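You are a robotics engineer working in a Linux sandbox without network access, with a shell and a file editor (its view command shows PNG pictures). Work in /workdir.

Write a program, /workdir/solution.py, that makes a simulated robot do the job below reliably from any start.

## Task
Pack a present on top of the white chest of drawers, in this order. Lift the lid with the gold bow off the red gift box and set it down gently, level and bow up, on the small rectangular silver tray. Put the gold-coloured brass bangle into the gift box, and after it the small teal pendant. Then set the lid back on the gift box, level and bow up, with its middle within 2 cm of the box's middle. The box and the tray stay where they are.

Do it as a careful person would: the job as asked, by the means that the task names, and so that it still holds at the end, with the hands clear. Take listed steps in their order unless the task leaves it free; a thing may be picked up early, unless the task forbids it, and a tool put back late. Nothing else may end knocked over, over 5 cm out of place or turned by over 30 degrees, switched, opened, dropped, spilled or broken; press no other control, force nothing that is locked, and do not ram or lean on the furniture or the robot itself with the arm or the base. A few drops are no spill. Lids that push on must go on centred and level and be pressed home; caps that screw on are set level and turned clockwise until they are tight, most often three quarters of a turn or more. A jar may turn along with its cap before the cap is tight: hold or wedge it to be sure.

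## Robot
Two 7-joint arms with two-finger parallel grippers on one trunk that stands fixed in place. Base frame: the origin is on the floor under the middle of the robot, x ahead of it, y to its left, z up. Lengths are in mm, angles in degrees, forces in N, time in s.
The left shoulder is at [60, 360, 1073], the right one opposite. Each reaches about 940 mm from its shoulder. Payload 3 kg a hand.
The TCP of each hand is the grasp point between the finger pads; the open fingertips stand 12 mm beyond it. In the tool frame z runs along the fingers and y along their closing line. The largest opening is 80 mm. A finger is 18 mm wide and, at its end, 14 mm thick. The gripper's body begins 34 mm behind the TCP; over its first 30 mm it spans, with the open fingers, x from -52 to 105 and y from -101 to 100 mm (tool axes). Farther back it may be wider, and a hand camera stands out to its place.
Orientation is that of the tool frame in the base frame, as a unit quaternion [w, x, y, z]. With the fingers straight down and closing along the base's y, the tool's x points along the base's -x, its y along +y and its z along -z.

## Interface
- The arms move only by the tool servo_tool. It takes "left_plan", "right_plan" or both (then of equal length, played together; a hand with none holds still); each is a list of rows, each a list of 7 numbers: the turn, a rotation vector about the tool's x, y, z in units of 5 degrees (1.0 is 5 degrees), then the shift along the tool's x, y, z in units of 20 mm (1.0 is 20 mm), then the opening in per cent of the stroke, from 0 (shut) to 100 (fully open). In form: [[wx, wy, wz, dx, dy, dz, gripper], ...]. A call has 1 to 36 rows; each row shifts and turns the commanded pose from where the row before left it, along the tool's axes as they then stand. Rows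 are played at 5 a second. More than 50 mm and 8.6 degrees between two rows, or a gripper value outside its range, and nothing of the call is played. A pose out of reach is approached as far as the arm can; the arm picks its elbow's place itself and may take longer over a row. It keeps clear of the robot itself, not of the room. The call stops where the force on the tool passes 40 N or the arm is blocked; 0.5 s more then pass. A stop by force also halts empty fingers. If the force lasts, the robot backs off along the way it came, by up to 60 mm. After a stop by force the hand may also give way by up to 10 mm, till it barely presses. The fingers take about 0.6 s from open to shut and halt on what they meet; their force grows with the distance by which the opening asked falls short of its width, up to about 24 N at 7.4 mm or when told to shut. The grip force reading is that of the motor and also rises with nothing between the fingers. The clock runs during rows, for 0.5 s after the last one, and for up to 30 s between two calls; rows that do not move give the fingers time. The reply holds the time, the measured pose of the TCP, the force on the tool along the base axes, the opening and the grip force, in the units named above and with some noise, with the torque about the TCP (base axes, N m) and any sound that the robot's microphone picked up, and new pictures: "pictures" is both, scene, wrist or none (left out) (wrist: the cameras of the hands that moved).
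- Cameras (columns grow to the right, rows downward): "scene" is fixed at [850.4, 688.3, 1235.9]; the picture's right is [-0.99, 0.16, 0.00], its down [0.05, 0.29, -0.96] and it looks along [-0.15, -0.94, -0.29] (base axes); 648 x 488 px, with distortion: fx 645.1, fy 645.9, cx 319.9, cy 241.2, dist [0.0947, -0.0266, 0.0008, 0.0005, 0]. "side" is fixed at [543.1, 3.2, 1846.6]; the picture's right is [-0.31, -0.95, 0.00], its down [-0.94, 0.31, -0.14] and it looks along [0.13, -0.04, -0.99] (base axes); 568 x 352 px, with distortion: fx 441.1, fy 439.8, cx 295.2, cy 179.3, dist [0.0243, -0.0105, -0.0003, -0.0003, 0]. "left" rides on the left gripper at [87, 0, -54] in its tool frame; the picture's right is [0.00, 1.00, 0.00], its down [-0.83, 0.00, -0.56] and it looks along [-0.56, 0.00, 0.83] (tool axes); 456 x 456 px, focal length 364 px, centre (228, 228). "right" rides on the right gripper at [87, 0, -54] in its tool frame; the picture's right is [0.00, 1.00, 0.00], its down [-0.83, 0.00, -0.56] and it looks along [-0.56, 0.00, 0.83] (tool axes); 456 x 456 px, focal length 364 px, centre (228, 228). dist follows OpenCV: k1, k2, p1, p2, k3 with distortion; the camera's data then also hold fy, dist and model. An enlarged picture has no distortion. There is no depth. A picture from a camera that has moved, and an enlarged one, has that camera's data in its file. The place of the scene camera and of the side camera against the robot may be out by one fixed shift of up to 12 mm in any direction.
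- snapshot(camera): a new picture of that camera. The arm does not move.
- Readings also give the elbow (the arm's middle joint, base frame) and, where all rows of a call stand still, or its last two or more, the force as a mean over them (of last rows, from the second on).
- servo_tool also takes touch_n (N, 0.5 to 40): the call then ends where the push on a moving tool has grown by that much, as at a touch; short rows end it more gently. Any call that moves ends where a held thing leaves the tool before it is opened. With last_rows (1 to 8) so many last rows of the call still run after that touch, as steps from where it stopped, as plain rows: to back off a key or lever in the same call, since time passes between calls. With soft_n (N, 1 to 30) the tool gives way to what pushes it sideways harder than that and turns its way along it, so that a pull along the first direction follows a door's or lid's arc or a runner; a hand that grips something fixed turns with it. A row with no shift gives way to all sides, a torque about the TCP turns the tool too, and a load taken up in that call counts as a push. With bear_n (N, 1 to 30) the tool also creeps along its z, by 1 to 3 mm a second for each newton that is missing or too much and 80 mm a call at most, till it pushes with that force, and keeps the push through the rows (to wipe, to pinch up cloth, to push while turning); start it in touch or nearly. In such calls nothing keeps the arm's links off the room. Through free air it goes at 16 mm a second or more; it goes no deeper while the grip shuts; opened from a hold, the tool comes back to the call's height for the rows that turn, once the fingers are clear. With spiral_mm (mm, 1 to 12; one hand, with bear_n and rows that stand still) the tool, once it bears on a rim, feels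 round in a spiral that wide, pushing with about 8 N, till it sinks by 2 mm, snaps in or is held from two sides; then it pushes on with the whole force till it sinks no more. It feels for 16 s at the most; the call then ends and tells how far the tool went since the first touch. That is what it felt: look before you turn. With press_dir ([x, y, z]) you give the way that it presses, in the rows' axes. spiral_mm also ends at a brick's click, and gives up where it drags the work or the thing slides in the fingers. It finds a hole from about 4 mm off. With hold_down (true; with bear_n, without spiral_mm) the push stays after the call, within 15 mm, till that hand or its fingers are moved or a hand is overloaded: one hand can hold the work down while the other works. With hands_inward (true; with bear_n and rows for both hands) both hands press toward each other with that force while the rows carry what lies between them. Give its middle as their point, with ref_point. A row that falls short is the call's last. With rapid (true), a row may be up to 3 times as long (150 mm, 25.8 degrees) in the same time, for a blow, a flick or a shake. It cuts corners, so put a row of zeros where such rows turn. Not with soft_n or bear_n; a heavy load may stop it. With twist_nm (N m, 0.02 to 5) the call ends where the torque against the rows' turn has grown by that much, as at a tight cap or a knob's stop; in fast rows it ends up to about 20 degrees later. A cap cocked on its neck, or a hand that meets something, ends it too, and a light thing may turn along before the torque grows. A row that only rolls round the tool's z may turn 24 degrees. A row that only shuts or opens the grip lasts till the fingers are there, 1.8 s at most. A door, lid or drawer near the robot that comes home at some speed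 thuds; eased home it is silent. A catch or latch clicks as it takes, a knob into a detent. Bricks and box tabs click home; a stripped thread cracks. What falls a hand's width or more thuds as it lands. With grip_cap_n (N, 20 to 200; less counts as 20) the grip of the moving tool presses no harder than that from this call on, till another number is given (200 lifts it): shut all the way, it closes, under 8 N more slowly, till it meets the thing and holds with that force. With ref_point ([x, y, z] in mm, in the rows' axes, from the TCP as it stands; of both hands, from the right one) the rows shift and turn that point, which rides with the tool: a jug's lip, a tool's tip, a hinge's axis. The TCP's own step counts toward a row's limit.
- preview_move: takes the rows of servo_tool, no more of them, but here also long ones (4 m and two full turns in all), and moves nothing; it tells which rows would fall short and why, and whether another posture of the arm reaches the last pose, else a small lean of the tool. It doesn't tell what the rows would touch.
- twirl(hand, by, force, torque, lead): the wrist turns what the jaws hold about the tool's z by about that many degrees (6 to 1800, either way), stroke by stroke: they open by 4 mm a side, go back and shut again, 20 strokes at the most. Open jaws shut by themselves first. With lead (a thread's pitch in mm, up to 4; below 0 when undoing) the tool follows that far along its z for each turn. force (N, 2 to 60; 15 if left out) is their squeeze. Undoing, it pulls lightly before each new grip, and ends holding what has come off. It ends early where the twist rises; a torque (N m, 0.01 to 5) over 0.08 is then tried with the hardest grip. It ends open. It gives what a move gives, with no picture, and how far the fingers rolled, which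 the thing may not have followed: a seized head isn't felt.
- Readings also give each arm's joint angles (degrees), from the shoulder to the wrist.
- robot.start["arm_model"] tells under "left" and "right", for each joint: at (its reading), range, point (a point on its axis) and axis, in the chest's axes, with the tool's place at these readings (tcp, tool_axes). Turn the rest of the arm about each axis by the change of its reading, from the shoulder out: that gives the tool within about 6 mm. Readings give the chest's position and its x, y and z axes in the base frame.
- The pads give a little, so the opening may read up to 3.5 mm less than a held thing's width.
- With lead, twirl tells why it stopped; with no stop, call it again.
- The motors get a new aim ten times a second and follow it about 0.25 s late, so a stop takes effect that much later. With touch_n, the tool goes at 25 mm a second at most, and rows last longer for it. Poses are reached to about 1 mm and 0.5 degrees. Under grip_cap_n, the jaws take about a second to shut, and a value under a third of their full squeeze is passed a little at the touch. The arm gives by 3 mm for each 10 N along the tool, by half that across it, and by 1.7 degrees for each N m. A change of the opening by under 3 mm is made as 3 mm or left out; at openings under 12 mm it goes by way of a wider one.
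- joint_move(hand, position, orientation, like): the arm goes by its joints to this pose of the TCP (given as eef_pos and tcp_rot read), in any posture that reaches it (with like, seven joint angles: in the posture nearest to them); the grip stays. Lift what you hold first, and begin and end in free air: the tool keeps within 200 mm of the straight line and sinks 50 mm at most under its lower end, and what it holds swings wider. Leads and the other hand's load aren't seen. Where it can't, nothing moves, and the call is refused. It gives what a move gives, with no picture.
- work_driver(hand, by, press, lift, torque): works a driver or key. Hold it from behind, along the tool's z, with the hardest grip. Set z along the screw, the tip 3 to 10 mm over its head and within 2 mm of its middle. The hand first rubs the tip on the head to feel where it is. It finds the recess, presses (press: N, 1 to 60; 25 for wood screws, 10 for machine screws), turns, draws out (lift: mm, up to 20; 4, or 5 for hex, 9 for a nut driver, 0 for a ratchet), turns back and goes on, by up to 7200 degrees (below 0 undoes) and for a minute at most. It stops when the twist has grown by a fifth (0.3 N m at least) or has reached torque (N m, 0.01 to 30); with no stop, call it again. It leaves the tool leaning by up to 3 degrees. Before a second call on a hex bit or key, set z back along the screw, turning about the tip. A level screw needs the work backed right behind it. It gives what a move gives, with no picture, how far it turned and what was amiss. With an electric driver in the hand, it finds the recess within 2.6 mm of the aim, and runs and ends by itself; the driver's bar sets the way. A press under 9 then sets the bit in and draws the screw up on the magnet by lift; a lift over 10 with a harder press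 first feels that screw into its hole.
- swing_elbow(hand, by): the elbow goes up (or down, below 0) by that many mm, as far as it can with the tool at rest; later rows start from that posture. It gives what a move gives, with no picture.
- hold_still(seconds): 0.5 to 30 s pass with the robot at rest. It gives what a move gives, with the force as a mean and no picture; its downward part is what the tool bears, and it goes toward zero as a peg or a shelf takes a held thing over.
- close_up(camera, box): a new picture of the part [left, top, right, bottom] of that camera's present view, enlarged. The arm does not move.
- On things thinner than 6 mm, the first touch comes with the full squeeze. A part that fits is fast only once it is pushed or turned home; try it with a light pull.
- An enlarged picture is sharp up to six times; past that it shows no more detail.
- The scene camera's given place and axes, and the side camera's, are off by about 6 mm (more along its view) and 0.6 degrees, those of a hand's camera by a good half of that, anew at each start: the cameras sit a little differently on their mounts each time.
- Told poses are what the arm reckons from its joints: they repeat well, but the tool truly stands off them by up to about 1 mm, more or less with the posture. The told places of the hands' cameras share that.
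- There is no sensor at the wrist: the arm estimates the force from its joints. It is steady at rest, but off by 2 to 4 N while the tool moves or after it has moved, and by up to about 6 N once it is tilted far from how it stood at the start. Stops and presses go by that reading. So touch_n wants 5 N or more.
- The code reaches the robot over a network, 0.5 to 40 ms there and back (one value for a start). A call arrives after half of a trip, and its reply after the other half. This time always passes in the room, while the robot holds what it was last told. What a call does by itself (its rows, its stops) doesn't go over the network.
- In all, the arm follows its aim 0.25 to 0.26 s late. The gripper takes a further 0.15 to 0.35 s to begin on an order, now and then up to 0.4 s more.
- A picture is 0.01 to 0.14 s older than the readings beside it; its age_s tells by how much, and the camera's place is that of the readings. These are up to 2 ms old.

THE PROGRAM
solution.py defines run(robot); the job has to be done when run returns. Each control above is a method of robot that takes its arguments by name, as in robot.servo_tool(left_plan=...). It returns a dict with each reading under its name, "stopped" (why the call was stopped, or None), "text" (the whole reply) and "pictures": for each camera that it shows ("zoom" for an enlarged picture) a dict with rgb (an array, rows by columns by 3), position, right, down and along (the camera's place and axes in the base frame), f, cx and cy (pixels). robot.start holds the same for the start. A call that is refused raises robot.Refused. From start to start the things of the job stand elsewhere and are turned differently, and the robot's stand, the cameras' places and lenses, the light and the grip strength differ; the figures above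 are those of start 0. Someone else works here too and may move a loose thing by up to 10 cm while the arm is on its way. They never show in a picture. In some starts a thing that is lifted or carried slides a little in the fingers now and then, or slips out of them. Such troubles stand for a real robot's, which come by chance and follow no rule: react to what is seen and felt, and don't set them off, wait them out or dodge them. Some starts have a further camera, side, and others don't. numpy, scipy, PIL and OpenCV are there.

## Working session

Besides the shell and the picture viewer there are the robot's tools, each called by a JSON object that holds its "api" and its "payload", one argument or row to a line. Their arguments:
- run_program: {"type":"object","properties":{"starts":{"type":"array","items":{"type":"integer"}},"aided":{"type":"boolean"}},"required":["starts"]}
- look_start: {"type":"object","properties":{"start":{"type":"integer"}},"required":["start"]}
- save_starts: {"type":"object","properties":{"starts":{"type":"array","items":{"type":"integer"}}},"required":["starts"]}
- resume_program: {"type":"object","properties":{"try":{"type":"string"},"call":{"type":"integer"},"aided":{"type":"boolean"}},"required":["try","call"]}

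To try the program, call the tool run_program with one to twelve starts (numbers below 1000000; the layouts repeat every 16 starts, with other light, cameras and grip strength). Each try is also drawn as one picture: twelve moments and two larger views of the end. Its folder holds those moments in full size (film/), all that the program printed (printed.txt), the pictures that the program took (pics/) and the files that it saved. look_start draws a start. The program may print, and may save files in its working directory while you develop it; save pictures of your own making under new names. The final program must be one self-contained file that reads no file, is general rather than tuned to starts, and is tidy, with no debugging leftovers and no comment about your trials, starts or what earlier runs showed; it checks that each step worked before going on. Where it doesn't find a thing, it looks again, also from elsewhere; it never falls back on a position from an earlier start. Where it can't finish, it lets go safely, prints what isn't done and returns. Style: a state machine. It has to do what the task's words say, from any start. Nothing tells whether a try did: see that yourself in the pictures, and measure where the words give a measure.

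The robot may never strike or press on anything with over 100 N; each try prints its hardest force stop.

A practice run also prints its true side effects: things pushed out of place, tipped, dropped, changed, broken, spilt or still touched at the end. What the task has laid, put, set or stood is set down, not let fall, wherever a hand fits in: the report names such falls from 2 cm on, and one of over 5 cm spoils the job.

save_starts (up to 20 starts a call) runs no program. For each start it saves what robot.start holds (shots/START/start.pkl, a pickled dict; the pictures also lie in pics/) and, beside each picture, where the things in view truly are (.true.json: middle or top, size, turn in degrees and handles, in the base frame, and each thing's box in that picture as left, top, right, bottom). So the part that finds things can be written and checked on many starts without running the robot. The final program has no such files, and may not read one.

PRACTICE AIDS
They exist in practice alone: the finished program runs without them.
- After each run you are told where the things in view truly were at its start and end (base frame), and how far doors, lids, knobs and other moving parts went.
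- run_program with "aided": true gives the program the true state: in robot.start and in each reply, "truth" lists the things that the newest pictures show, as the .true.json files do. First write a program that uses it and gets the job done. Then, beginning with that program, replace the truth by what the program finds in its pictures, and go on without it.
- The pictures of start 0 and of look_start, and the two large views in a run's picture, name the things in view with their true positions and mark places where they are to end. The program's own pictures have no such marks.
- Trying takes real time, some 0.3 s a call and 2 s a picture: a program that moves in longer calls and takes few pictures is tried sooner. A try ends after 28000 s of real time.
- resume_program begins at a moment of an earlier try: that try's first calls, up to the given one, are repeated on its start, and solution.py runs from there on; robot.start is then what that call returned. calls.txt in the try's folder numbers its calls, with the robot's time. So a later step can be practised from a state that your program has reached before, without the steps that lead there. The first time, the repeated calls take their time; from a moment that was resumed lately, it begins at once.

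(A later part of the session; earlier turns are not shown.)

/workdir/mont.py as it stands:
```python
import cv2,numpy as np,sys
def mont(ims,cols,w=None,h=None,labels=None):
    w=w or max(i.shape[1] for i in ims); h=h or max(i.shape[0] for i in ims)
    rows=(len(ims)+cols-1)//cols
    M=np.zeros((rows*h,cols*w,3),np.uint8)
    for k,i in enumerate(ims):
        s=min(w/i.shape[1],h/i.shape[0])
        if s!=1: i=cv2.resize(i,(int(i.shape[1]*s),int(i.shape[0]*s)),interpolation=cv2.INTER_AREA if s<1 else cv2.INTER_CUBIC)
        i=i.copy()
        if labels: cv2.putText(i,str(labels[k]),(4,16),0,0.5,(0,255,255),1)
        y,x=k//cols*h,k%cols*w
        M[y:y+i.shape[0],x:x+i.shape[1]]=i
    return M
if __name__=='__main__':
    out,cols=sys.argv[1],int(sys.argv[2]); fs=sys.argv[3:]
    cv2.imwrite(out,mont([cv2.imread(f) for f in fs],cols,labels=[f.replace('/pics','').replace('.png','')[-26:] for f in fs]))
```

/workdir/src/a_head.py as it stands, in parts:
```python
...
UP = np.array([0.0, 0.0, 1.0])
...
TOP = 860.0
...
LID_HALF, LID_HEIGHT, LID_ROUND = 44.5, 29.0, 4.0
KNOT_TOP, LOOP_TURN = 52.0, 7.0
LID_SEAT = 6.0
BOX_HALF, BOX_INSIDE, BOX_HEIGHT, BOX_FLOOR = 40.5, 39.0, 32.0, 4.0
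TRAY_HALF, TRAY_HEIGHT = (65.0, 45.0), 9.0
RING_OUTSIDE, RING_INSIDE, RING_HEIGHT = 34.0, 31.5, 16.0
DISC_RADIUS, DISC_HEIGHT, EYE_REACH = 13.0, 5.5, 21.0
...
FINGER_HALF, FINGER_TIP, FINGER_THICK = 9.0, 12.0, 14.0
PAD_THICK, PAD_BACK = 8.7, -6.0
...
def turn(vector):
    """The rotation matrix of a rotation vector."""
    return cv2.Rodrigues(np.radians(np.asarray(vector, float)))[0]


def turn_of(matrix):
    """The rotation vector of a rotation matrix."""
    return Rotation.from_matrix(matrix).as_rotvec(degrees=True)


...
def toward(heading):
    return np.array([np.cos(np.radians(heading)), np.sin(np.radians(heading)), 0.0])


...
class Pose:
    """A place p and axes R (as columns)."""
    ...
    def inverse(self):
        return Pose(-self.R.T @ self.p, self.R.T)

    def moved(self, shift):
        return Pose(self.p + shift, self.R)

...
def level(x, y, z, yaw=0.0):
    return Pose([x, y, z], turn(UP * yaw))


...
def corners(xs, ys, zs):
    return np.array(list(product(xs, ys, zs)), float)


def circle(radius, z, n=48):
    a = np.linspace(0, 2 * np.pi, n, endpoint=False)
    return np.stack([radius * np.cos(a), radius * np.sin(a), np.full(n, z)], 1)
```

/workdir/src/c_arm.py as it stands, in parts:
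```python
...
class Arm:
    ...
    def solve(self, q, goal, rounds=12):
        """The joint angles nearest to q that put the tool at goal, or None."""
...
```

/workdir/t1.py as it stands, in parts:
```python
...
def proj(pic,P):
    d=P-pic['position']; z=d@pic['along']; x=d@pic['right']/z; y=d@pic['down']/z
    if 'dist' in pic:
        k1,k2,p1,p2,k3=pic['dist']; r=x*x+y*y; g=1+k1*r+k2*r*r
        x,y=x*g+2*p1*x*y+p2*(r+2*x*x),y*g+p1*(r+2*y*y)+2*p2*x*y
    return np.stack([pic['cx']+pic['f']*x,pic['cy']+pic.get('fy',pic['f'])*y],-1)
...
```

View /workdir/v/a.png

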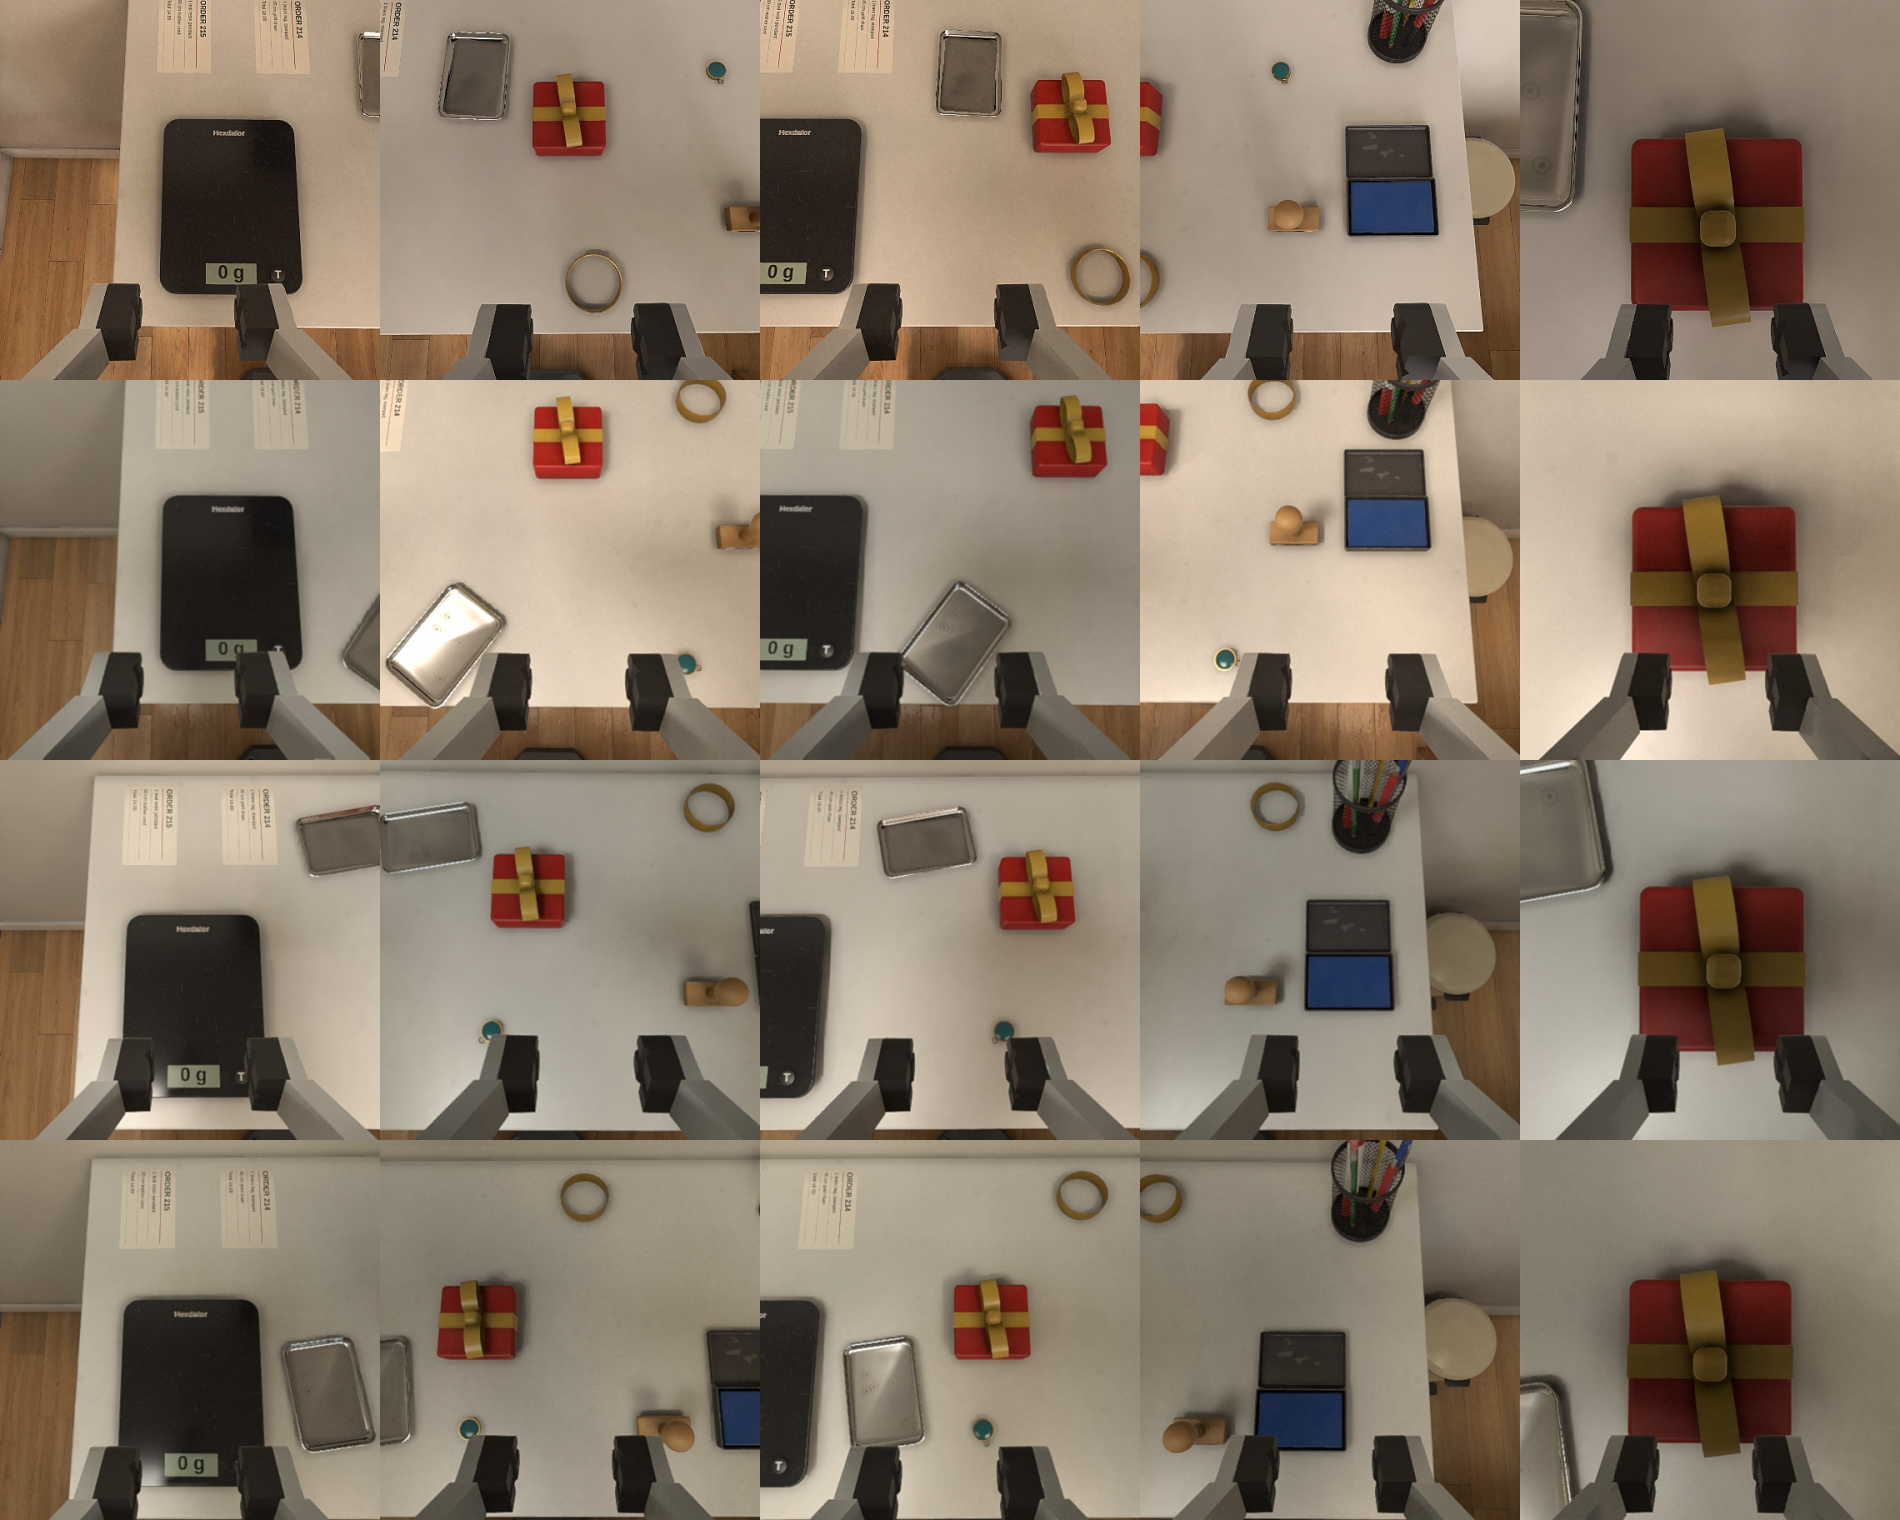

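```bash
cd /workdir; cat > src/b_see.py <<'E'


# ---------------------------------------------------------------- pictures

CELL = 2.0
PLAN_X, PLAN_Y = np.arange(460.0, 1140.0, CELL), np.arange(-640.0, 640.0, CELL)
MOUNT = Pose([87.0, 0.0, -54.0], np.array([[0, 1, 0], [-0.8271, 0, -0.5621], [-0.5621, 0, 0.8271]]).T)


def ramp(values, low, high):
    return np.clip((values - low) / (high - low), 0, 1).astype(np.float32)


def sample(image, uv):
    """The image's values at the pixels uv, which have the shape (rows, columns, 2)."""
    return cv2.remap(image, uv.astype(np.float32), None, cv2.INTER_LINEAR, borderMode=cv2.BORDER_CONSTANT)


class View:
    """A hand camera's picture. Each colour has a mask from 0 to 1 and a shade that is linear in light."""

    def __init__(self, picture, tool, opening):
        self.tool, self.opening = tool, opening
        self.f, self.centre = picture["f"], np.array([picture["cx"], picture["cy"]]) - 0.5
        rgb = cv2.GaussianBlur(np.asarray(picture["rgb"], np.float32), (0, 0), 0.7)
        r, g, b = cv2.split(rgb / self._white(rgb))
        high, low = np.maximum(np.maximum(r, g), b), np.minimum(np.minimum(r, g), b)
        self.light = (r + g + b) / 3
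        red = ramp((r - np.maximum(g, b)) / (r + 0.05), 0.25, 0.55)
        gold = ramp((np.minimum(r, g) - b) / (g + 0.05), 0.12, 0.42)
        teal = ramp((g - r - np.maximum(b - 1.25 * g, 0)) / (g + 0.05), 0.12, 0.4)
        dark = 1 - ramp(self.light, 0.3, 0.6)
        self.mask = {"red": red, "gold": gold, "teal": teal, "dark": dark,
                     "rim": ramp((r - g) / (r + 0.05), 0.05, 0.45) * (1 - gold),
                     "wrap": ramp((r - b) / (r + 0.05), 0.2, 0.55), "jewel": np.maximum(gold, teal),
                     "thing": np.maximum(ramp((high - low) / (high + 0.05), 0.15, 0.35),
                                         1 - ramp(self.light, 0.3, 0.5))}
        self.shade = {"rim": r - g, "gold": r - b, "wrap": r - b, "jewel": high - low, "dark": -self.light}
        self.aim(MOUNT)

    @staticmethod
    def _white(rgb):
        """The colour of the white top: the usual colour of the light, nearly grey pixels."""
        pixels = rgb[::4, ::4].reshape(-1, 3)
        grey = pixels[pixels.min(1) >= 0.62 * pixels.max(1)]
        grey = grey if len(grey) > 200 else pixels
        light = grey.sum(1)
        return np.maximum(np.median(grey[light >= 0.6 * np.percentile(light, 90)], 0), 1)

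    def aim(self, mount):
        """Sets the camera on this mount and marks the pixels that the fingers leave free."""
        self.camera = self.tool @ mount
        self.free = np.ones(self.light.shape, np.float32)
        inner = self.opening / 2
        tip = corners((-9.5, 9.5), (inner, inner + FINGER_THICK), (PAD_BACK, FINGER_TIP))
        root = np.vstack([corners((-10, 10), (inner + 8, inner + FINGER_THICK), (PAD_BACK,)),
                          corners((-12, 12), (inner + 10, inner + 27), (-22, -34))])
        for part, side in product((tip, root), (1, -1)):
            self.hide(self.tool(part * [1, side, 1]))

    def hide(self, points):
        hull = cv2.convexHull(np.round(self.project(points)).astype(np.int32))
        cv2.fillConvexPoly(self.free, hull, 0)
        cv2.polylines(self.free, [hull], True, 0, 7)

    def project(self, points, camera=None):
        camera = camera or self.camera
        local = (points - camera.p) @ camera.R
        return self.centre + self.f * local[..., :2] / np.maximum(local[..., 2:], 1.0)

    def plan_to_picture(self, z):
        """The homography from (column, row) of the plan at height z to the picture."""
        lens = np.array([[self.f, 0, self.centre[0]], [0, self.f, self.centre[1]], [0, 0, 1]])
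        origin = np.array([PLAN_X[0], PLAN_Y[0], z]) - self.camera.p
        return lens @ self.camera.R.T @ np.column_stack([[0, CELL, 0], [CELL, 0, 0], origin])

    def plan(self, image, z):
        """An image of this view as it lies on the level plane at height z: rows are x, columns y."""
        scale = CELL * self.f / max(self.camera.p[2] - z, 1.0)
        if scale > 2.2 and image.dtype == np.float32:
            image = cv2.GaussianBlur(image, (0, 0), min(0.35 * scale, 4.0))
        return cv2.warpPerspective(image, self.plan_to_picture(z), (len(PLAN_Y), len(PLAN_X)),
                                   flags=cv2.INTER_LINEAR | cv2.WARP_INVERSE_MAP)

    def share(self, colour, points):
        """The colour's values at those of the points that are in sight."""
        uv = self.project(points)[None]
        return sample(self.mask[colour], uv)[sample(self.free, uv) > 0.9]


# ---------------------------------------------------------------- fitting outlines to edges

Edge = namedtuple("Edge", "points normals colour")


def outline(vertices, uv, colour, spacing=5.0, hole=False):
    """Points on the outline of a convex body whose vertices lie at uv, with normals away from colour."""
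    ring = cv2.convexHull(uv.astype(np.float32), returnPoints=False).ravel()
    ring = np.append(ring, ring[0])
    sides = np.diff(uv[ring], axis=0)
    run = np.concatenate([[0], np.cumsum(np.linalg.norm(sides, axis=1))])
    at = np.linspace(0, run[-1], int(np.clip(run[-1] / spacing, 24, 160)), endpoint=False) + 1e-3
    k = np.searchsorted(run, at) - 1
    length = (run[k + 1] - run[k])[:, None]
    points = vertices[ring[k]] + (vertices[ring[k + 1]] - vertices[ring[k]]) * (at - run[k])[:, None] / length
    normals = sides[k, ::-1] * [1, -1] / length
    return Edge(points, -normals if hole else normals, colour)


def find_edges(view, colour, uv, normals, reach):
    """How far along each normal the colour ends, and whether it clearly does."""
    t = np.arange(-reach - 3, reach + 3.1, 0.5)
    line = uv[:, None] + t[:, None] * normals[:, None]
    mask, shade = sample(view.mask[colour], line), sample(view.shade[colour], line)
    drop = (mask[:, :-6] - mask[:, 6:]) * (sample(view.free, line)[:, 3:-3] > 0.9)
    best = 3 + np.argmax((drop * np.exp(-0.5 * (t[3:-3] / (reach + 1)) ** 2))[:, 3:-3], 1)
    rows = np.arange(len(uv))[:, None]
    near = best[:, None] + 3 + np.arange(-4, 5)
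    slope = np.maximum(shade[rows, near - 1] - shade[rows, near + 1], 1e-4) ** 2
    return (slope * t[near]).sum(1) / slope.sum(1), drop[rows[:, 0], best] > 0.22


def nudged(pose, step):
    return Pose(pose.p + step[:3], turn(step[3:]) @ pose.R)


def fit_pose(pose, views, edges_of, project, spread, reaches):
    """Moves pose until its edges lie on those in the views; spread tells how far it is likely to be off.

    Gives the pose, the share of the edge points in sight that agree with it, and the share in sight.
    """
    first, spread = pose, np.array(spread, float)
    agreed = in_sight = 0.0
    for reach in reaches:
        rows, gaps, seen, most = [], [], 0, 0.0
        for view in views:
            count = total = 0
            for edge in edges_of(view, pose):
                uv = project(view, pose, edge.points)
                free = sample(view.free, uv[None])[0] > 0.9
                total, count = total + len(uv), count + free.sum()
                if not free.any():
                    continue
                points, normals, uv = edge.points[free], edge.normals[free], uv[free]
                gap, clear = find_edges(view, edge.colour, uv, normals, reach)
                slopes = [((project(view, nudged(pose, 0.1 * unit), points) - uv) * normals).sum(1) / 0.1
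                          for unit in np.eye(6)]
                rows.append(np.array(slopes).T[clear])
                gaps.append(gap[clear])
            seen, most = seen + count, max(most, count / max(total, 1))
        if sum(map(len, gaps)) < 12:
            return pose, 0.0, most
        J, gap = np.vstack(rows), np.concatenate(gaps)
        drift = np.concatenate([pose.p - first.p, turn_of(pose.R @ first.R.T)])
        step, scale = np.zeros(6), max(0.6, reach / 4)
        for _ in range(6):
            weight = 0.25 / scale ** 2 / (1 + ((gap - J @ step) / scale) ** 2)
            step = np.linalg.solve(J.T @ (J * weight[:, None]) + np.diag(spread ** -2),
                                   J.T @ (weight * gap) - drift / spread ** 2)
        pose = nudged(pose, step)
        agreed, in_sight = float(np.sum(np.abs(gap - J @ step) < 1.5) / seen), most
    return pose, agreed, in_sight


def pad_edges(view, mount):
    """The outlines of both dark finger pads but for their grooved inner faces."""
    edges = []
    for side in (1, -1):
        inner = view.opening / 2
        pad = corners((-FINGER_HALF, FINGER_HALF), (side * inner, side * (inner + PAD_THICK)),
                      (PAD_BACK, FINGER_TIP))
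        edge = outline(pad, view.project(pad, mount), "dark", 3.0)
        keep = np.abs(edge.points[:, 1]) > inner + 2
        edges.append(Edge(edge.points[keep], edge.normals[keep], "dark"))
    return edges


def calibrate(views):
    """Finds where a hand's camera truly sits from the finger pads in its pictures."""
    def contrast(mount, edges):
        total = 0.0
        for view, edge in edges:
            uv = view.project(edge.points, mount)
            sides = sample(view.mask["dark"], np.stack([uv - 3 * edge.normals, uv + 3 * edge.normals]))
            total += np.sum(sides[0] - sides[1])
        return total

    for view in views:
        view.free[:] = 1
    edges = [(view, edge) for view in views for edge in pad_edges(view, MOUNT)]
    shifts = np.arange(-9, 9.1, 1.5)
    rough = max((MOUNT.moved(MOUNT.R @ shift) for shift in product(shifts, shifts, shifts[::2])),
                key=lambda mount: contrast(mount, edges))
    mount, agreed, _ = fit_pose(rough, views, pad_edges, lambda view, m, points: view.project(points, m),
                                (4, 4, 4, 0.1, 0.1, 0.1), (6, 4, 3, 2))
    mount = mount if agreed > 0.3 else MOUNT
    for view in views:
        view.aim(mount)
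    return mount


# ---------------------------------------------------------------- the things' looks

def rounded_square(half, radius, z):
    arc = circle(radius, z, 16)
    centres = [(1, 1), (-1, 1), (-1, -1), (1, -1)]
    return np.vstack([arc[np.arange(4 * k, 4 * k + 5) % 16] + np.array([*centre, 0]) * (half - radius)
                      for k, centre in enumerate(centres)])


LID_SHAPE = np.vstack([rounded_square(LID_HALF, LID_ROUND, 0.0)] + [
    rounded_square(LID_HALF - 3 * (1 - np.cos(a)), LID_ROUND, LID_HEIGHT - 3 * (1 - np.sin(a)))
    for a in np.radians([0, 30, 60, 90])])
LID_FACE = corners(np.linspace(-36, 36, 9), np.linspace(-36, 36, 9), (LID_HEIGHT,))
LOOP_RIMS = np.array([(along * x, y, z) for along in (1, -1) for y in (-7, 7) for x, z in
                      ((24, 50.5), (29, 51), (34, 50), (39, 47.5), (43, 44))]) @ turn(UP * LOOP_TURN).T
BOX_SHAPE = np.vstack([rounded_square(BOX_HALF, 2.0, z) for z in (0.0, BOX_HEIGHT - 0.5)])
BOX_MOUTH = rounded_square(BOX_INSIDE, 1.0, BOX_HEIGHT)
RING_SHAPE = np.vstack([circle(RING_OUTSIDE - 1.4 * u * u, RING_HEIGHT * (1 + u) / 2)
                        for u in (-1, -0.5, 0, 0.5, 1)])
DISC_SHAPE = np.vstack([circle(DISC_RADIUS, z, 32) for z in (0.0, DISC_HEIGHT)])


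def lid_edges(view, pose):
    return [outline(LID_SHAPE, view.project(pose(LID_SHAPE)), "wrap")]


def box_edges(view, pose):
    return [outline(BOX_SHAPE, view.project(pose(BOX_SHAPE)), "rim"),
            outline(BOX_MOUTH, view.project(pose(BOX_MOUTH)), "rim", hole=True)]


def bangle_edges(view, pose):
    """The outer outline, and the hole: what the two inner rims leave open of each other."""
    edges = [outline(RING_SHAPE, view.project(pose(RING_SHAPE)), "gold", 4.0)]
    rims = [circle(RING_INSIDE, z) for z in (0.0, RING_HEIGHT)]
    for rim, other in (rims, rims[::-1]):
        edge = outline(rim, view.project(pose(rim)), "gold", 4.0, hole=True)
        window = view.project(pose(other)).astype(np.float32)
        keep = np.array([cv2.pointPolygonTest(window, tuple(map(float, uv)), False) > 0
                         for uv in view.project(pose(edge.points))])
        if keep.any():
            edges.append(Edge(edge.points[keep], edge.normals[keep], "gold"))
    return edges


def pendant_edges(view, pose):
    return [outline(DISC_SHAPE, view.project(pose(DISC_SHAPE)), "jewel", 3.0)]


def band(inner, outer):
    """A ring-shaped kernel for the plan."""
    r = np.arange(-int(outer / CELL), int(outer / CELL) + 1) * CELL
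    radius = np.hypot(*np.meshgrid(r, r))
    return ((radius >= inner) & (radius <= outer)).astype(np.float32)


# cues: (colour, kernel, weight) that add up to a rough score on the plan, seen at height `face`
# over the thing's origin; rests: the heights over the top at which it is looked for.
Looks = namedtuple("Looks", "edges cues least face rests yaws")
LOOKS = {
    "lid": Looks(lid_edges, [("red", band(20, 44), 1.0), ("gold", band(0, 12), 0.4)], 0.6,
                 LID_HEIGHT, (LID_SEAT, 28.0), (0, 22, 45, 67)),
    "box": Looks(box_edges, [("rim", band(38, 54), 4.0), ("red", band(0, 32), -4.0)], 0.25,
                 BOX_HEIGHT - 4, (0.0,), (0, 15, 30, 45, 60, 75)),
    "bangle": Looks(bangle_edges, [("gold", band(29, 36), 1.5), ("gold", band(0, 22), -1.0),
                                   ("gold", band(42, 48), -1.0)], 0.3,
                    RING_HEIGHT / 2, (0.0, 14.0, 30.0), (0,)),
    "pendant": Looks(pendant_edges, [("jewel", band(0, 11), 0.7), ("teal", band(0, 9), 0.5),
                                     ("thing", band(22, 27), -0.4)], 0.55,
                     DISC_HEIGHT, (0.0, 30.0), (0,)),
}
LOOSE, LYING = (10, 10, 10, 8, 8, 15), (10, 10, 0.05, 0.02, 0.02, 15)


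def fit_thing(name, pose, views, spread=LOOSE, reaches=(12, 8, 5, 3, 2, 2)):
    return fit_pose(pose, views, LOOKS[name].edges, lambda view, at, points: view.project(at(points)),
                    spread, reaches)


def colour_share(views, colour, points):
    values = np.concatenate([view.share(colour, points) for view in views])
    return float(values.mean()) if len(values) else 0.0


def mean_under(image, free, kernel):
    """The mean of image under the kernel where enough of that is in sight."""
    kernel = kernel / kernel.sum()
    seen = cv2.filter2D(free, -1, kernel, borderType=cv2.BORDER_CONSTANT)
    return cv2.filter2D(image * free, -1, kernel, borderType=cv2.BORDER_CONSTANT) / np.maximum(seen, 0.6)


def guesses(name, views, allowed):
    """Rough places of a thing, best first."""
    looks, found = LOOKS[name], []
    for view, rest in product(views, looks.rests):
        z = TOP + rest + looks.face
        free = view.plan(view.free, z)
        score = allowed * sum(weight * mean_under(view.plan(view.mask[colour], z), free, kernel)
                              for colour, kernel, weight in looks.cues)
        for _ in range(2):
            i, j = np.unravel_index(np.argmax(score), score.shape)
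            if score[i, j] > looks.least:
                found.append((score[i, j], np.array([PLAN_X[i], PLAN_Y[j], TOP + rest])))
            cv2.circle(score, (int(j), int(i)), 20, 0, -1)
    places = []
    for _, place in sorted(found, key=lambda item: -item[0]):
        if all(np.linalg.norm(place - other) > 12 for other in places):
            places.append(place)
    return places[:5]


def looks_right(name, pose, views):
    if not -12 < pose.p[2] - TOP < 60 or pose.tilt > 60:
        return False
    if name == "lid":
        return colour_share(views, "wrap", pose(LID_FACE)) > 0.8
    if name == "box":
        return colour_share(views, "red", pose(circle(25, BOX_HEIGHT))) < 0.3
    if name == "pendant":
        return (colour_share(views, "teal", pose(circle(7, DISC_HEIGHT))) > 0.3
                or colour_share(views, "wrap", pose(circle(26, DISC_HEIGHT))) < 0.2)
    return True


def turned_to_fit(name, pose, views):
    """Turns the lid's x axis along its loops, and the pendant's toward its eye."""
    if name == "lid":
        turns, marks = (0, 90), LOOP_RIMS
    elif name == "pendant":
        turns, marks = range(0, 360, 6), circle(3.0, DISC_HEIGHT / 2, 12) + [EYE_REACH - 4, 0, 0]
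    else:
        return pose
    return max((pose @ level(0, 0, 0, angle) for angle in turns),
               key=lambda option: colour_share(views, "gold", option(marks)))


def find_thing(name, views, allowed, rests, hint=None):
    """The pose of a thing in the views, or None. Near one of rests (heights), it is taken to lie level."""
    starts = [] if hint is None else [hint]
    starts += [level(*place, yaw) for place in guesses(name, views, allowed) for yaw in LOOKS[name].yaws]
    best, best_share = None, 0.45
    for start in starts:
        pose, share, in_sight = fit_thing(name, start, views)
        rest = min(rests, key=lambda z: abs(z - pose.p[2]))
        flat, flat_share, _ = fit_thing(name, level(*pose.p[:2], rest, pose.yaw), views, LYING, (5, 3, 2, 2))
        if flat_share > share - 0.08:
            pose, share = flat, max(share, flat_share)
        if share > best_share and in_sight > 0.4 and looks_right(name, pose, views):
            best, best_share = pose, share
            if share > 0.75:
                break
    return best and turned_to_fit(name, best, views)


def find_tray(views, allowed):
    """The tray: a rounded rectangle of its size with a busy rim and no colour inside."""
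    z = TOP + TRAY_HEIGHT - 2
    busy, colour, seen = np.zeros((3, len(PLAN_X), len(PLAN_Y)), np.float32)
    for view in views:
        flat = np.log(view.plan(view.light, z) + 0.1)
        free = cv2.erode(view.plan(view.free, z), np.ones((3, 3)))
        busy += free * ramp(np.hypot(cv2.Sobel(flat, -1, 1, 0), cv2.Sobel(flat, -1, 0, 1)), 0.15, 0.9)
        colour += free * np.maximum(view.plan(view.mask["wrap"], z), ramp(-flat, 0.95, 1.3))
        seen += free
    busy, colour, free = busy / np.maximum(seen, 1), colour / np.maximum(seen, 1), np.minimum(seen, 1)
    r = np.arange(-44, 45) * CELL
    x, y = np.meshgrid(r, r, indexing="ij")
    best, best_score = None, 0.3
    for yaw in range(0, 180, 4):
        c, s, _ = toward(yaw)
        u, v = np.abs(c * x + s * y) - TRAY_HALF[0], np.abs(c * y - s * x) - TRAY_HALF[1]
        ends, sides, edge = (np.abs(u + 3) < 4) & (v < -6), (np.abs(v + 3) < 4) & (u < -6), np.maximum(u, v)
        score = allowed * (np.minimum(*(mean_under(busy, free, part.astype(np.float32)) for part in (ends, sides)))
                           - mean_under(busy, free, (np.abs(edge - 9) < 3).astype(np.float32))
                           - mean_under(colour, free, (edge < -14).astype(np.float32)))
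        i, j = np.unravel_index(np.argmax(score), score.shape)
        if score[i, j] > best_score:
            best, best_score = level(PLAN_X[i], PLAN_Y[j], TOP, yaw), score[i, j]
    return best
E
cat > t3.py <<'E'
exec(open('src/a_head.py').read()+open('src/b_see.py').read())
import pickle,time,sys
from lib0 import q2R
from mont import mont
def mk(pic,op):
    cam=Pose(pic['position'],Rotation.from_matrix(np.array([pic['right'],pic['down'],pic['along']]).T).as_matrix())
    return View(pic,cam@Pose([86.5,0,-52.7],MOUNT.R).inverse(),op)
def draw(v,pic,edges,proj):
    im=cv2.resize(pic['rgb'][...,::-1],None,fx=2,fy=2,interpolation=cv2.INTER_CUBIC)
    for e in edges:
        for u in proj(e.points): cv2.circle(im,tuple(int(16*x) for x in 2*u+.5),12,(0,255,0),-1,cv2.LINE_AA,4)
    return im
if __name__=='__main__':
  ims=[]
  for s in [0,1,6,9]:
    D=pickle.load(open(f'runs/005_start{s}/data.pkl','rb'))
    T={t['name']:t for r in D for t in r['truth']}
    V={'left':[],'right':[]}
    for h in V: V[h].append(mk(D[0]['pictures'][h],80))
    for r in D[1:]:
        h=list(r['pictures'])[0]; V[h].append(mk(r['pictures'][h],32))
    for h in V:
        t0=time.time(); m=calibrate(V[h][:3]); 
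        for v in V[h]: v.free[:]=1
        per=[fit_pose(m,[v],pad_edges,lambda view, m, points: view.project(points, m),(4,4,4,.1,.1,.1),(3,2,2)) for v in V[h]]
        print(s,h,(m.p-MOUNT.p).round(1),turn_of(m.R@MOUNT.R.T).round(2),[((x[0].p-m.p).round(1).tolist(),round(x[1],2)) for x in per],round(time.time()-t0,1))
        for v in V[h]: v.aim(m)
    sv=V['left'][1:3]+V['right'][1:3]; al=np.ones((len(PLAN_X),len(PLAN_Y)),'f4'); al[PLAN_X<560]=0
    for n,tn,rests in [('lid','box lid',[866]),('bangle','brass bangle',[860]),('pendant','teal resin pendant',[860])]:
        t0=time.time(); p=find_thing(n,sv,al,rests); print('  ',n,p,T[tn]['centre'],T[tn]['yaw'],p and fit_thing(n,p,sv),round(time.time()-t0,1))
    t0=time.time(); print('   tray',find_tray(sv,al),T['silver tray']['top'],T['silver tray']['yaw'],round(time.time()-t0,1))
    v=V['right'][3]; p=find_thing('lid',[v],al,[866]); f=fit_thing('lid',p,[v]); print('   near',p,f)
    ims.append(draw(v,D[-1]['pictures']['right'],lid_edges(v,f[0]),lambda P:v.project(f[0](P))))
    for e in pad_edges(v,m):
        for u in v.project(e.points,m): cv2.circle(ims[-1],tuple(int(16*x) for x in 2*u+.5),12,(0,255,255),-1,cv2.LINE_AA,4)
  cv2.imwrite('v/a.png',mont([i[230:900,200:750] for i in ims[:2]],2))
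E
python3 t3.py
```

```text
0 left [ 0.   0.8 -0.4] [0.07 0.01 0.  ] [([0.1, -0.0, 0.0], 0.62), ([-1.4, -0.1, -0.4], 0.51), ([-1.3, -0.1, -0.4], 0.52)] 0.2
0 right [-2.  -3.9  7.6] [-0.03  0.    0.03] [([0.7, -0.1, 0.6], 0.57), ([-0.1, 0.0, -0.1], 0.61), ([-0.1, 0.0, -0.0], 0.61), ([-0.1, 0.0, -0.1], 0.61)] 0.2
   lid [829.4, -75.4, 866.0] yaw 0.1 tilt 0.0 [832.0, -75.0, 892.0] 180.0 ([829.5, -75.6, 865.9] yaw 0.0 tilt 0.5, 0.88125, np.float64(1.0)) 0.3
   bangle [627.3, -103.8, 860.0] yaw 14.6 tilt 0.0 [630.0, -103.0, 868.0] 165.0 ([627.2, -104.0, 859.3] yaw 19.4 tilt 1.0, 0.9875, np.float64(1.0)) 0.7
   pendant [907.0, -279.4, 856.9] yaw -172.5 tilt 11.8 [905.0, -280.0, 863.0] 108.0 ([907.3, -279.6, 856.4] yaw -169.6 tilt 15.5, 0.625, np.float64(1.0)) 0.2
   tray [898.0, 52.0, 860.0] yaw 0.0 tilt 0.0 [903.0, 53.0, 864.0] -3.0 2.8
   near [829.7, -73.9, 866.0] yaw 0.3 tilt 0.0 ([829.5, -74.0, 867.1] yaw 0.2 tilt 0.5, 0.7461538461538462, np.float64(0.8125))
1 left [-3.2  0.3 -2. ] [-0.09  0.02  0.  ] [([0.1, 0.1, -0.4], 0.8), ([-0.2, -0.0, 0.1], 0.49), ([-0.2, -0.0, 0.1], 0.49)] 0.1
1 right [-3.6 -3.4 -1.3] [-0.04  0.02 -0.05] [([-0.2, 0.2, 0.1], 0.68), ([0.1, -0.1, 0.3], 0.46), ([0.0, -0.1, 0.3], 0.44), ([0.1, -0.2, 0.2], 0.46)] 0.1
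   lid [904.1, -74.7, 866.0] yaw -0.7 tilt 0.0 [907.0, -75.0, 892.0] -180.0 ([904.7, -75.4, 863.2] yaw -0.3 tilt 1.4, 0.7692307692307693, np.float64(1.0)) 0.3
   bangle [983.1, -263.9, 856.9] yaw 8.1 tilt 1.8 [984.0, -263.0, 868.0] 80.0 ([983.2, -263.9, 856.7] yaw 11.5 tilt 1.9, 0.9851851851851852, np.float64(0.8734177215189873)) 0.6
   pendant None [620.0, -223.0, 863.0] 163.0 None 0.2
   tray [644.0, 72.0, 860.0] yaw 144.0 tilt 0.0 [644.0, 74.0, 864.0] -37.0 2.4
   near [904.8, -73.5, 866.0] yaw 0.1 tilt 0.0 ([904.7, -73.8, 866.9] yaw -0.0 tilt 0.8, 0.7272727272727273, np.float64(0.7857142857142857))
6 left [ 1.2 -3.8 -3.6] [-0.03  0.02 -0.03] [([0.0, 0.1, -0.2], 0.68), ([-0.1, -0.2, 0.3], 0.47), ([-0.1, -0.2, 0.3], 0.48)] 0.2
6 right [-3.5 -5.6 -0.4] [0.03 0.01 0.01] [([-0.0, -0.1, -0.1], 0.61), ([-0.7, 0.2, 0.4], 0.47), ([-0.6, 0.2, 0.4], 0.47), ([-0.5, 0.3, 0.3], 0.48)] 0.2
   lid [806.6, -24.7, 866.0] yaw 0.3 tilt 0.0 [807.0, -25.0, 892.0] 180.0 ([805.8, -24.6, 866.7] yaw 0.4 tilt 3.4, 0.9185185185185185, np.float64(1.0)) 0.3
   bangle [937.9, -269.9, 857.6] yaw 2.2 tilt 0.7 [937.0, -270.0, 868.0] -102.0 ([938.0, -269.9, 857.5] yaw 4.2 tilt 0.7, 0.7865853658536586, np.float64(1.0)) 0.7
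   pendant [631.5, 13.7, 865.4] yaw 117.6 tilt 0.8 [630.0, 21.0, 863.0] 42.0 ([631.2, 13.8, 866.4] yaw 115.1 tilt 1.5, 0.6521739130434783, np.float64(0.5185185185185185)) 0.2
   tray [890.0, 116.0, 860.0] yaw 96.0 tilt 0.0 [889.0, 117.0, 864.0] 100.0 2.8
   near [806.5, -24.9, 866.0] yaw -0.1 tilt 0.0 ([806.5, -24.9, 865.7] yaw -0.2 tilt 0.2, 0.7295081967213115, np.float64(0.7922077922077922))
9 left [1.6 0.3 6. ] [ 0.   -0.    0.03] [([0.1, -0.0, 0.9], 0.68), ([-0.2, 0.0, -0.0], 0.61), ([-0.2, 0.0, -0.0], 0.61)] 0.2
9 right [3.3 1.4 1.9] [-0.02  0.03 -0.  ] [([-0.1, 0.0, -0.2], 0.71), ([-0.4, -0.4, 0.3], 0.45), ([-0.4, -0.4, 0.4], 0.46), ([-1.7, 0.0, 1.0], 0.51)] 0.2
   lid [747.0, 30.2, 866.0] yaw -0.0 tilt 0.0 [749.0, 31.0, 892.0] 180.0 ([747.0, 30.1, 865.9] yaw -0.0 tilt 0.3, 0.8992805755395683, np.float64(1.0)) 0.3
   bangle [927.7, -104.0, 860.0] yaw -3.4 tilt 0.0 [931.0, -103.0, 868.0] -39.0 ([928.6, -103.8, 858.5] yaw -2.6 tilt 0.3, 0.757847533632287, np.float64(1.0)) 0.8
   pendant [616.8, 36.2, 860.0] yaw 129.4 tilt 0.0 [616.0, 40.0, 863.0] 103.0 ([616.0, 36.5, 860.0] yaw 124.0 tilt 0.7, 0.5263157894736842, np.float64(0.8928571428571429)) 0.2
   tray [664.0, 160.0, 860.0] yaw 8.0 tilt 0.0 [664.0, 163.0, 864.0] 8.0 2.6
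   near [747.8, 31.3, 866.0] yaw 0.0 tilt 0.0 ([747.7, 31.4, 866.5] yaw -0.0 tilt 0.3, 0.7222222222222222, np.float64(0.8235294117647058))
```

View /workdir/v/a.png

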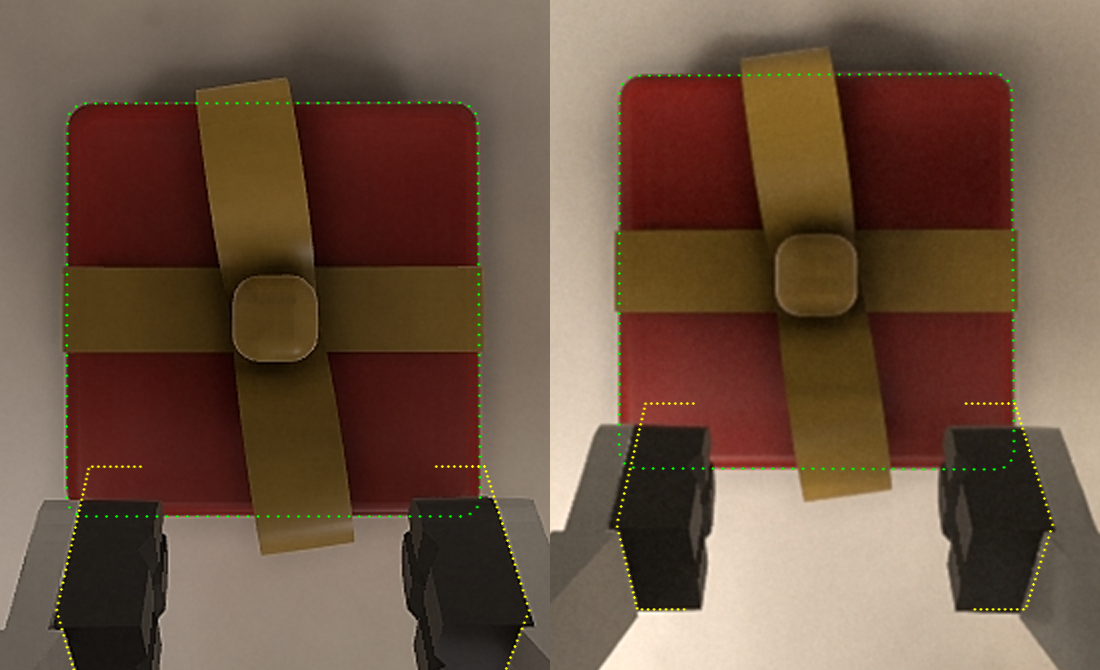

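```bash
cd /workdir; cat > t4.py <<'E'
exec(open('t3.py').read().split("if __name__")[0])
from scipy.optimize import minimize
par=[9,-6,8.7,6.]
def pad_edges(view, mount):
    edges = []; hx,back,th,c=par
    for side in (1, -1):
        inner = view.opening / 2
        pad = np.array([(x,side*y,z) for x,z in [(hx,back),(-hx,back),(hx,12-c),(hx-c,12)] for y in (inner,inner+th)])
        edge = outline(pad, view.project(pad, mount), "dark", 3.0)
        keep = np.abs(edge.points[:, 1]) > inner + 2
        edges.append(Edge(edge.points[keep], edge.normals[keep], "dark"))
    return edges
sets=[]
for s in [0,1,6,9]:
    D=pickle.load(open(f'runs/005_start{s}/data.pkl','rb'))
    V={'left':[],'right':[]}
    for h in V: V[h].append(mk(D[0]['pictures'][h],80))
    for r in D[1:]:
        h=list(r['pictures'])[0]; V[h].append(mk(r['pictures'][h],32))
    for h in V:
        m=calibrate(V[h][:3])
        for v in V[h]: v.free[:]=1
        sets.append([V[h][:3],m])
pr=lambda view, m, points: view.project(points, m)
def cost(x,show=False):
    par[:]=x; tot=0
    for st in sets:
        m,a,_=fit_pose(st[1],st[0],pad_edges,pr,(4,4,4,.1,.1,.1),(5,3,2))
        for v in st[0]:
            for e in pad_edges(v,m):
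                g,c=find_edges(v,'dark',v.project(e.points,m),e.normals,5)
                tot+=np.mean(np.where(c,np.log(1+(g/.7)**2),2))
        if show: print((m.p-MOUNT.p).round(1),round(a,2)); st[1]=m
    return tot
for x0 in ([9,-6,8.7,5.],[9,-4,8.7,3]):
    r=minimize(cost,x0,method='Nelder-Mead',options=dict(initial_simplex=np.vstack([x0,x0+np.eye(4)*.8]),xatol=.03,fatol=.05,maxfev=150)); print(r.x,r.fun); cost(r.x,True)
E
python3 t4.py
```

```text
[10.16529802 -4.89070862  8.99208636  4.50825004] 40.98758591829114
[0.9 0.6 0.3] 0.73
[ 0.1 -3.8  8.4] 0.86
[-1.5  0.2 -2.4] 0.75
[-2.8 -2.9 -0.9] 0.78
[ 2.6 -3.6 -3.5] 0.81
[-2.9 -5.7 -0.2] 0.84
[3.4 0.4 7. ] 0.78
[4.  1.4 2.5] 0.82
[10.11820993 -3.07056717  8.99518108  2.1699846 ] 38.62142376232554
[0.9 0.6 2.2] 0.79
[ 0.1 -3.7 10. ] 0.9
[-1.6  0.2 -0.5] 0.72
[-2.7 -2.9  0.9] 0.79
[ 2.7 -3.7 -1.6] 0.81
[-2.5 -5.8  1.5] 0.82
[3.4 0.5 8.6] 0.83
[3.9 1.4 4.3] 0.82
```

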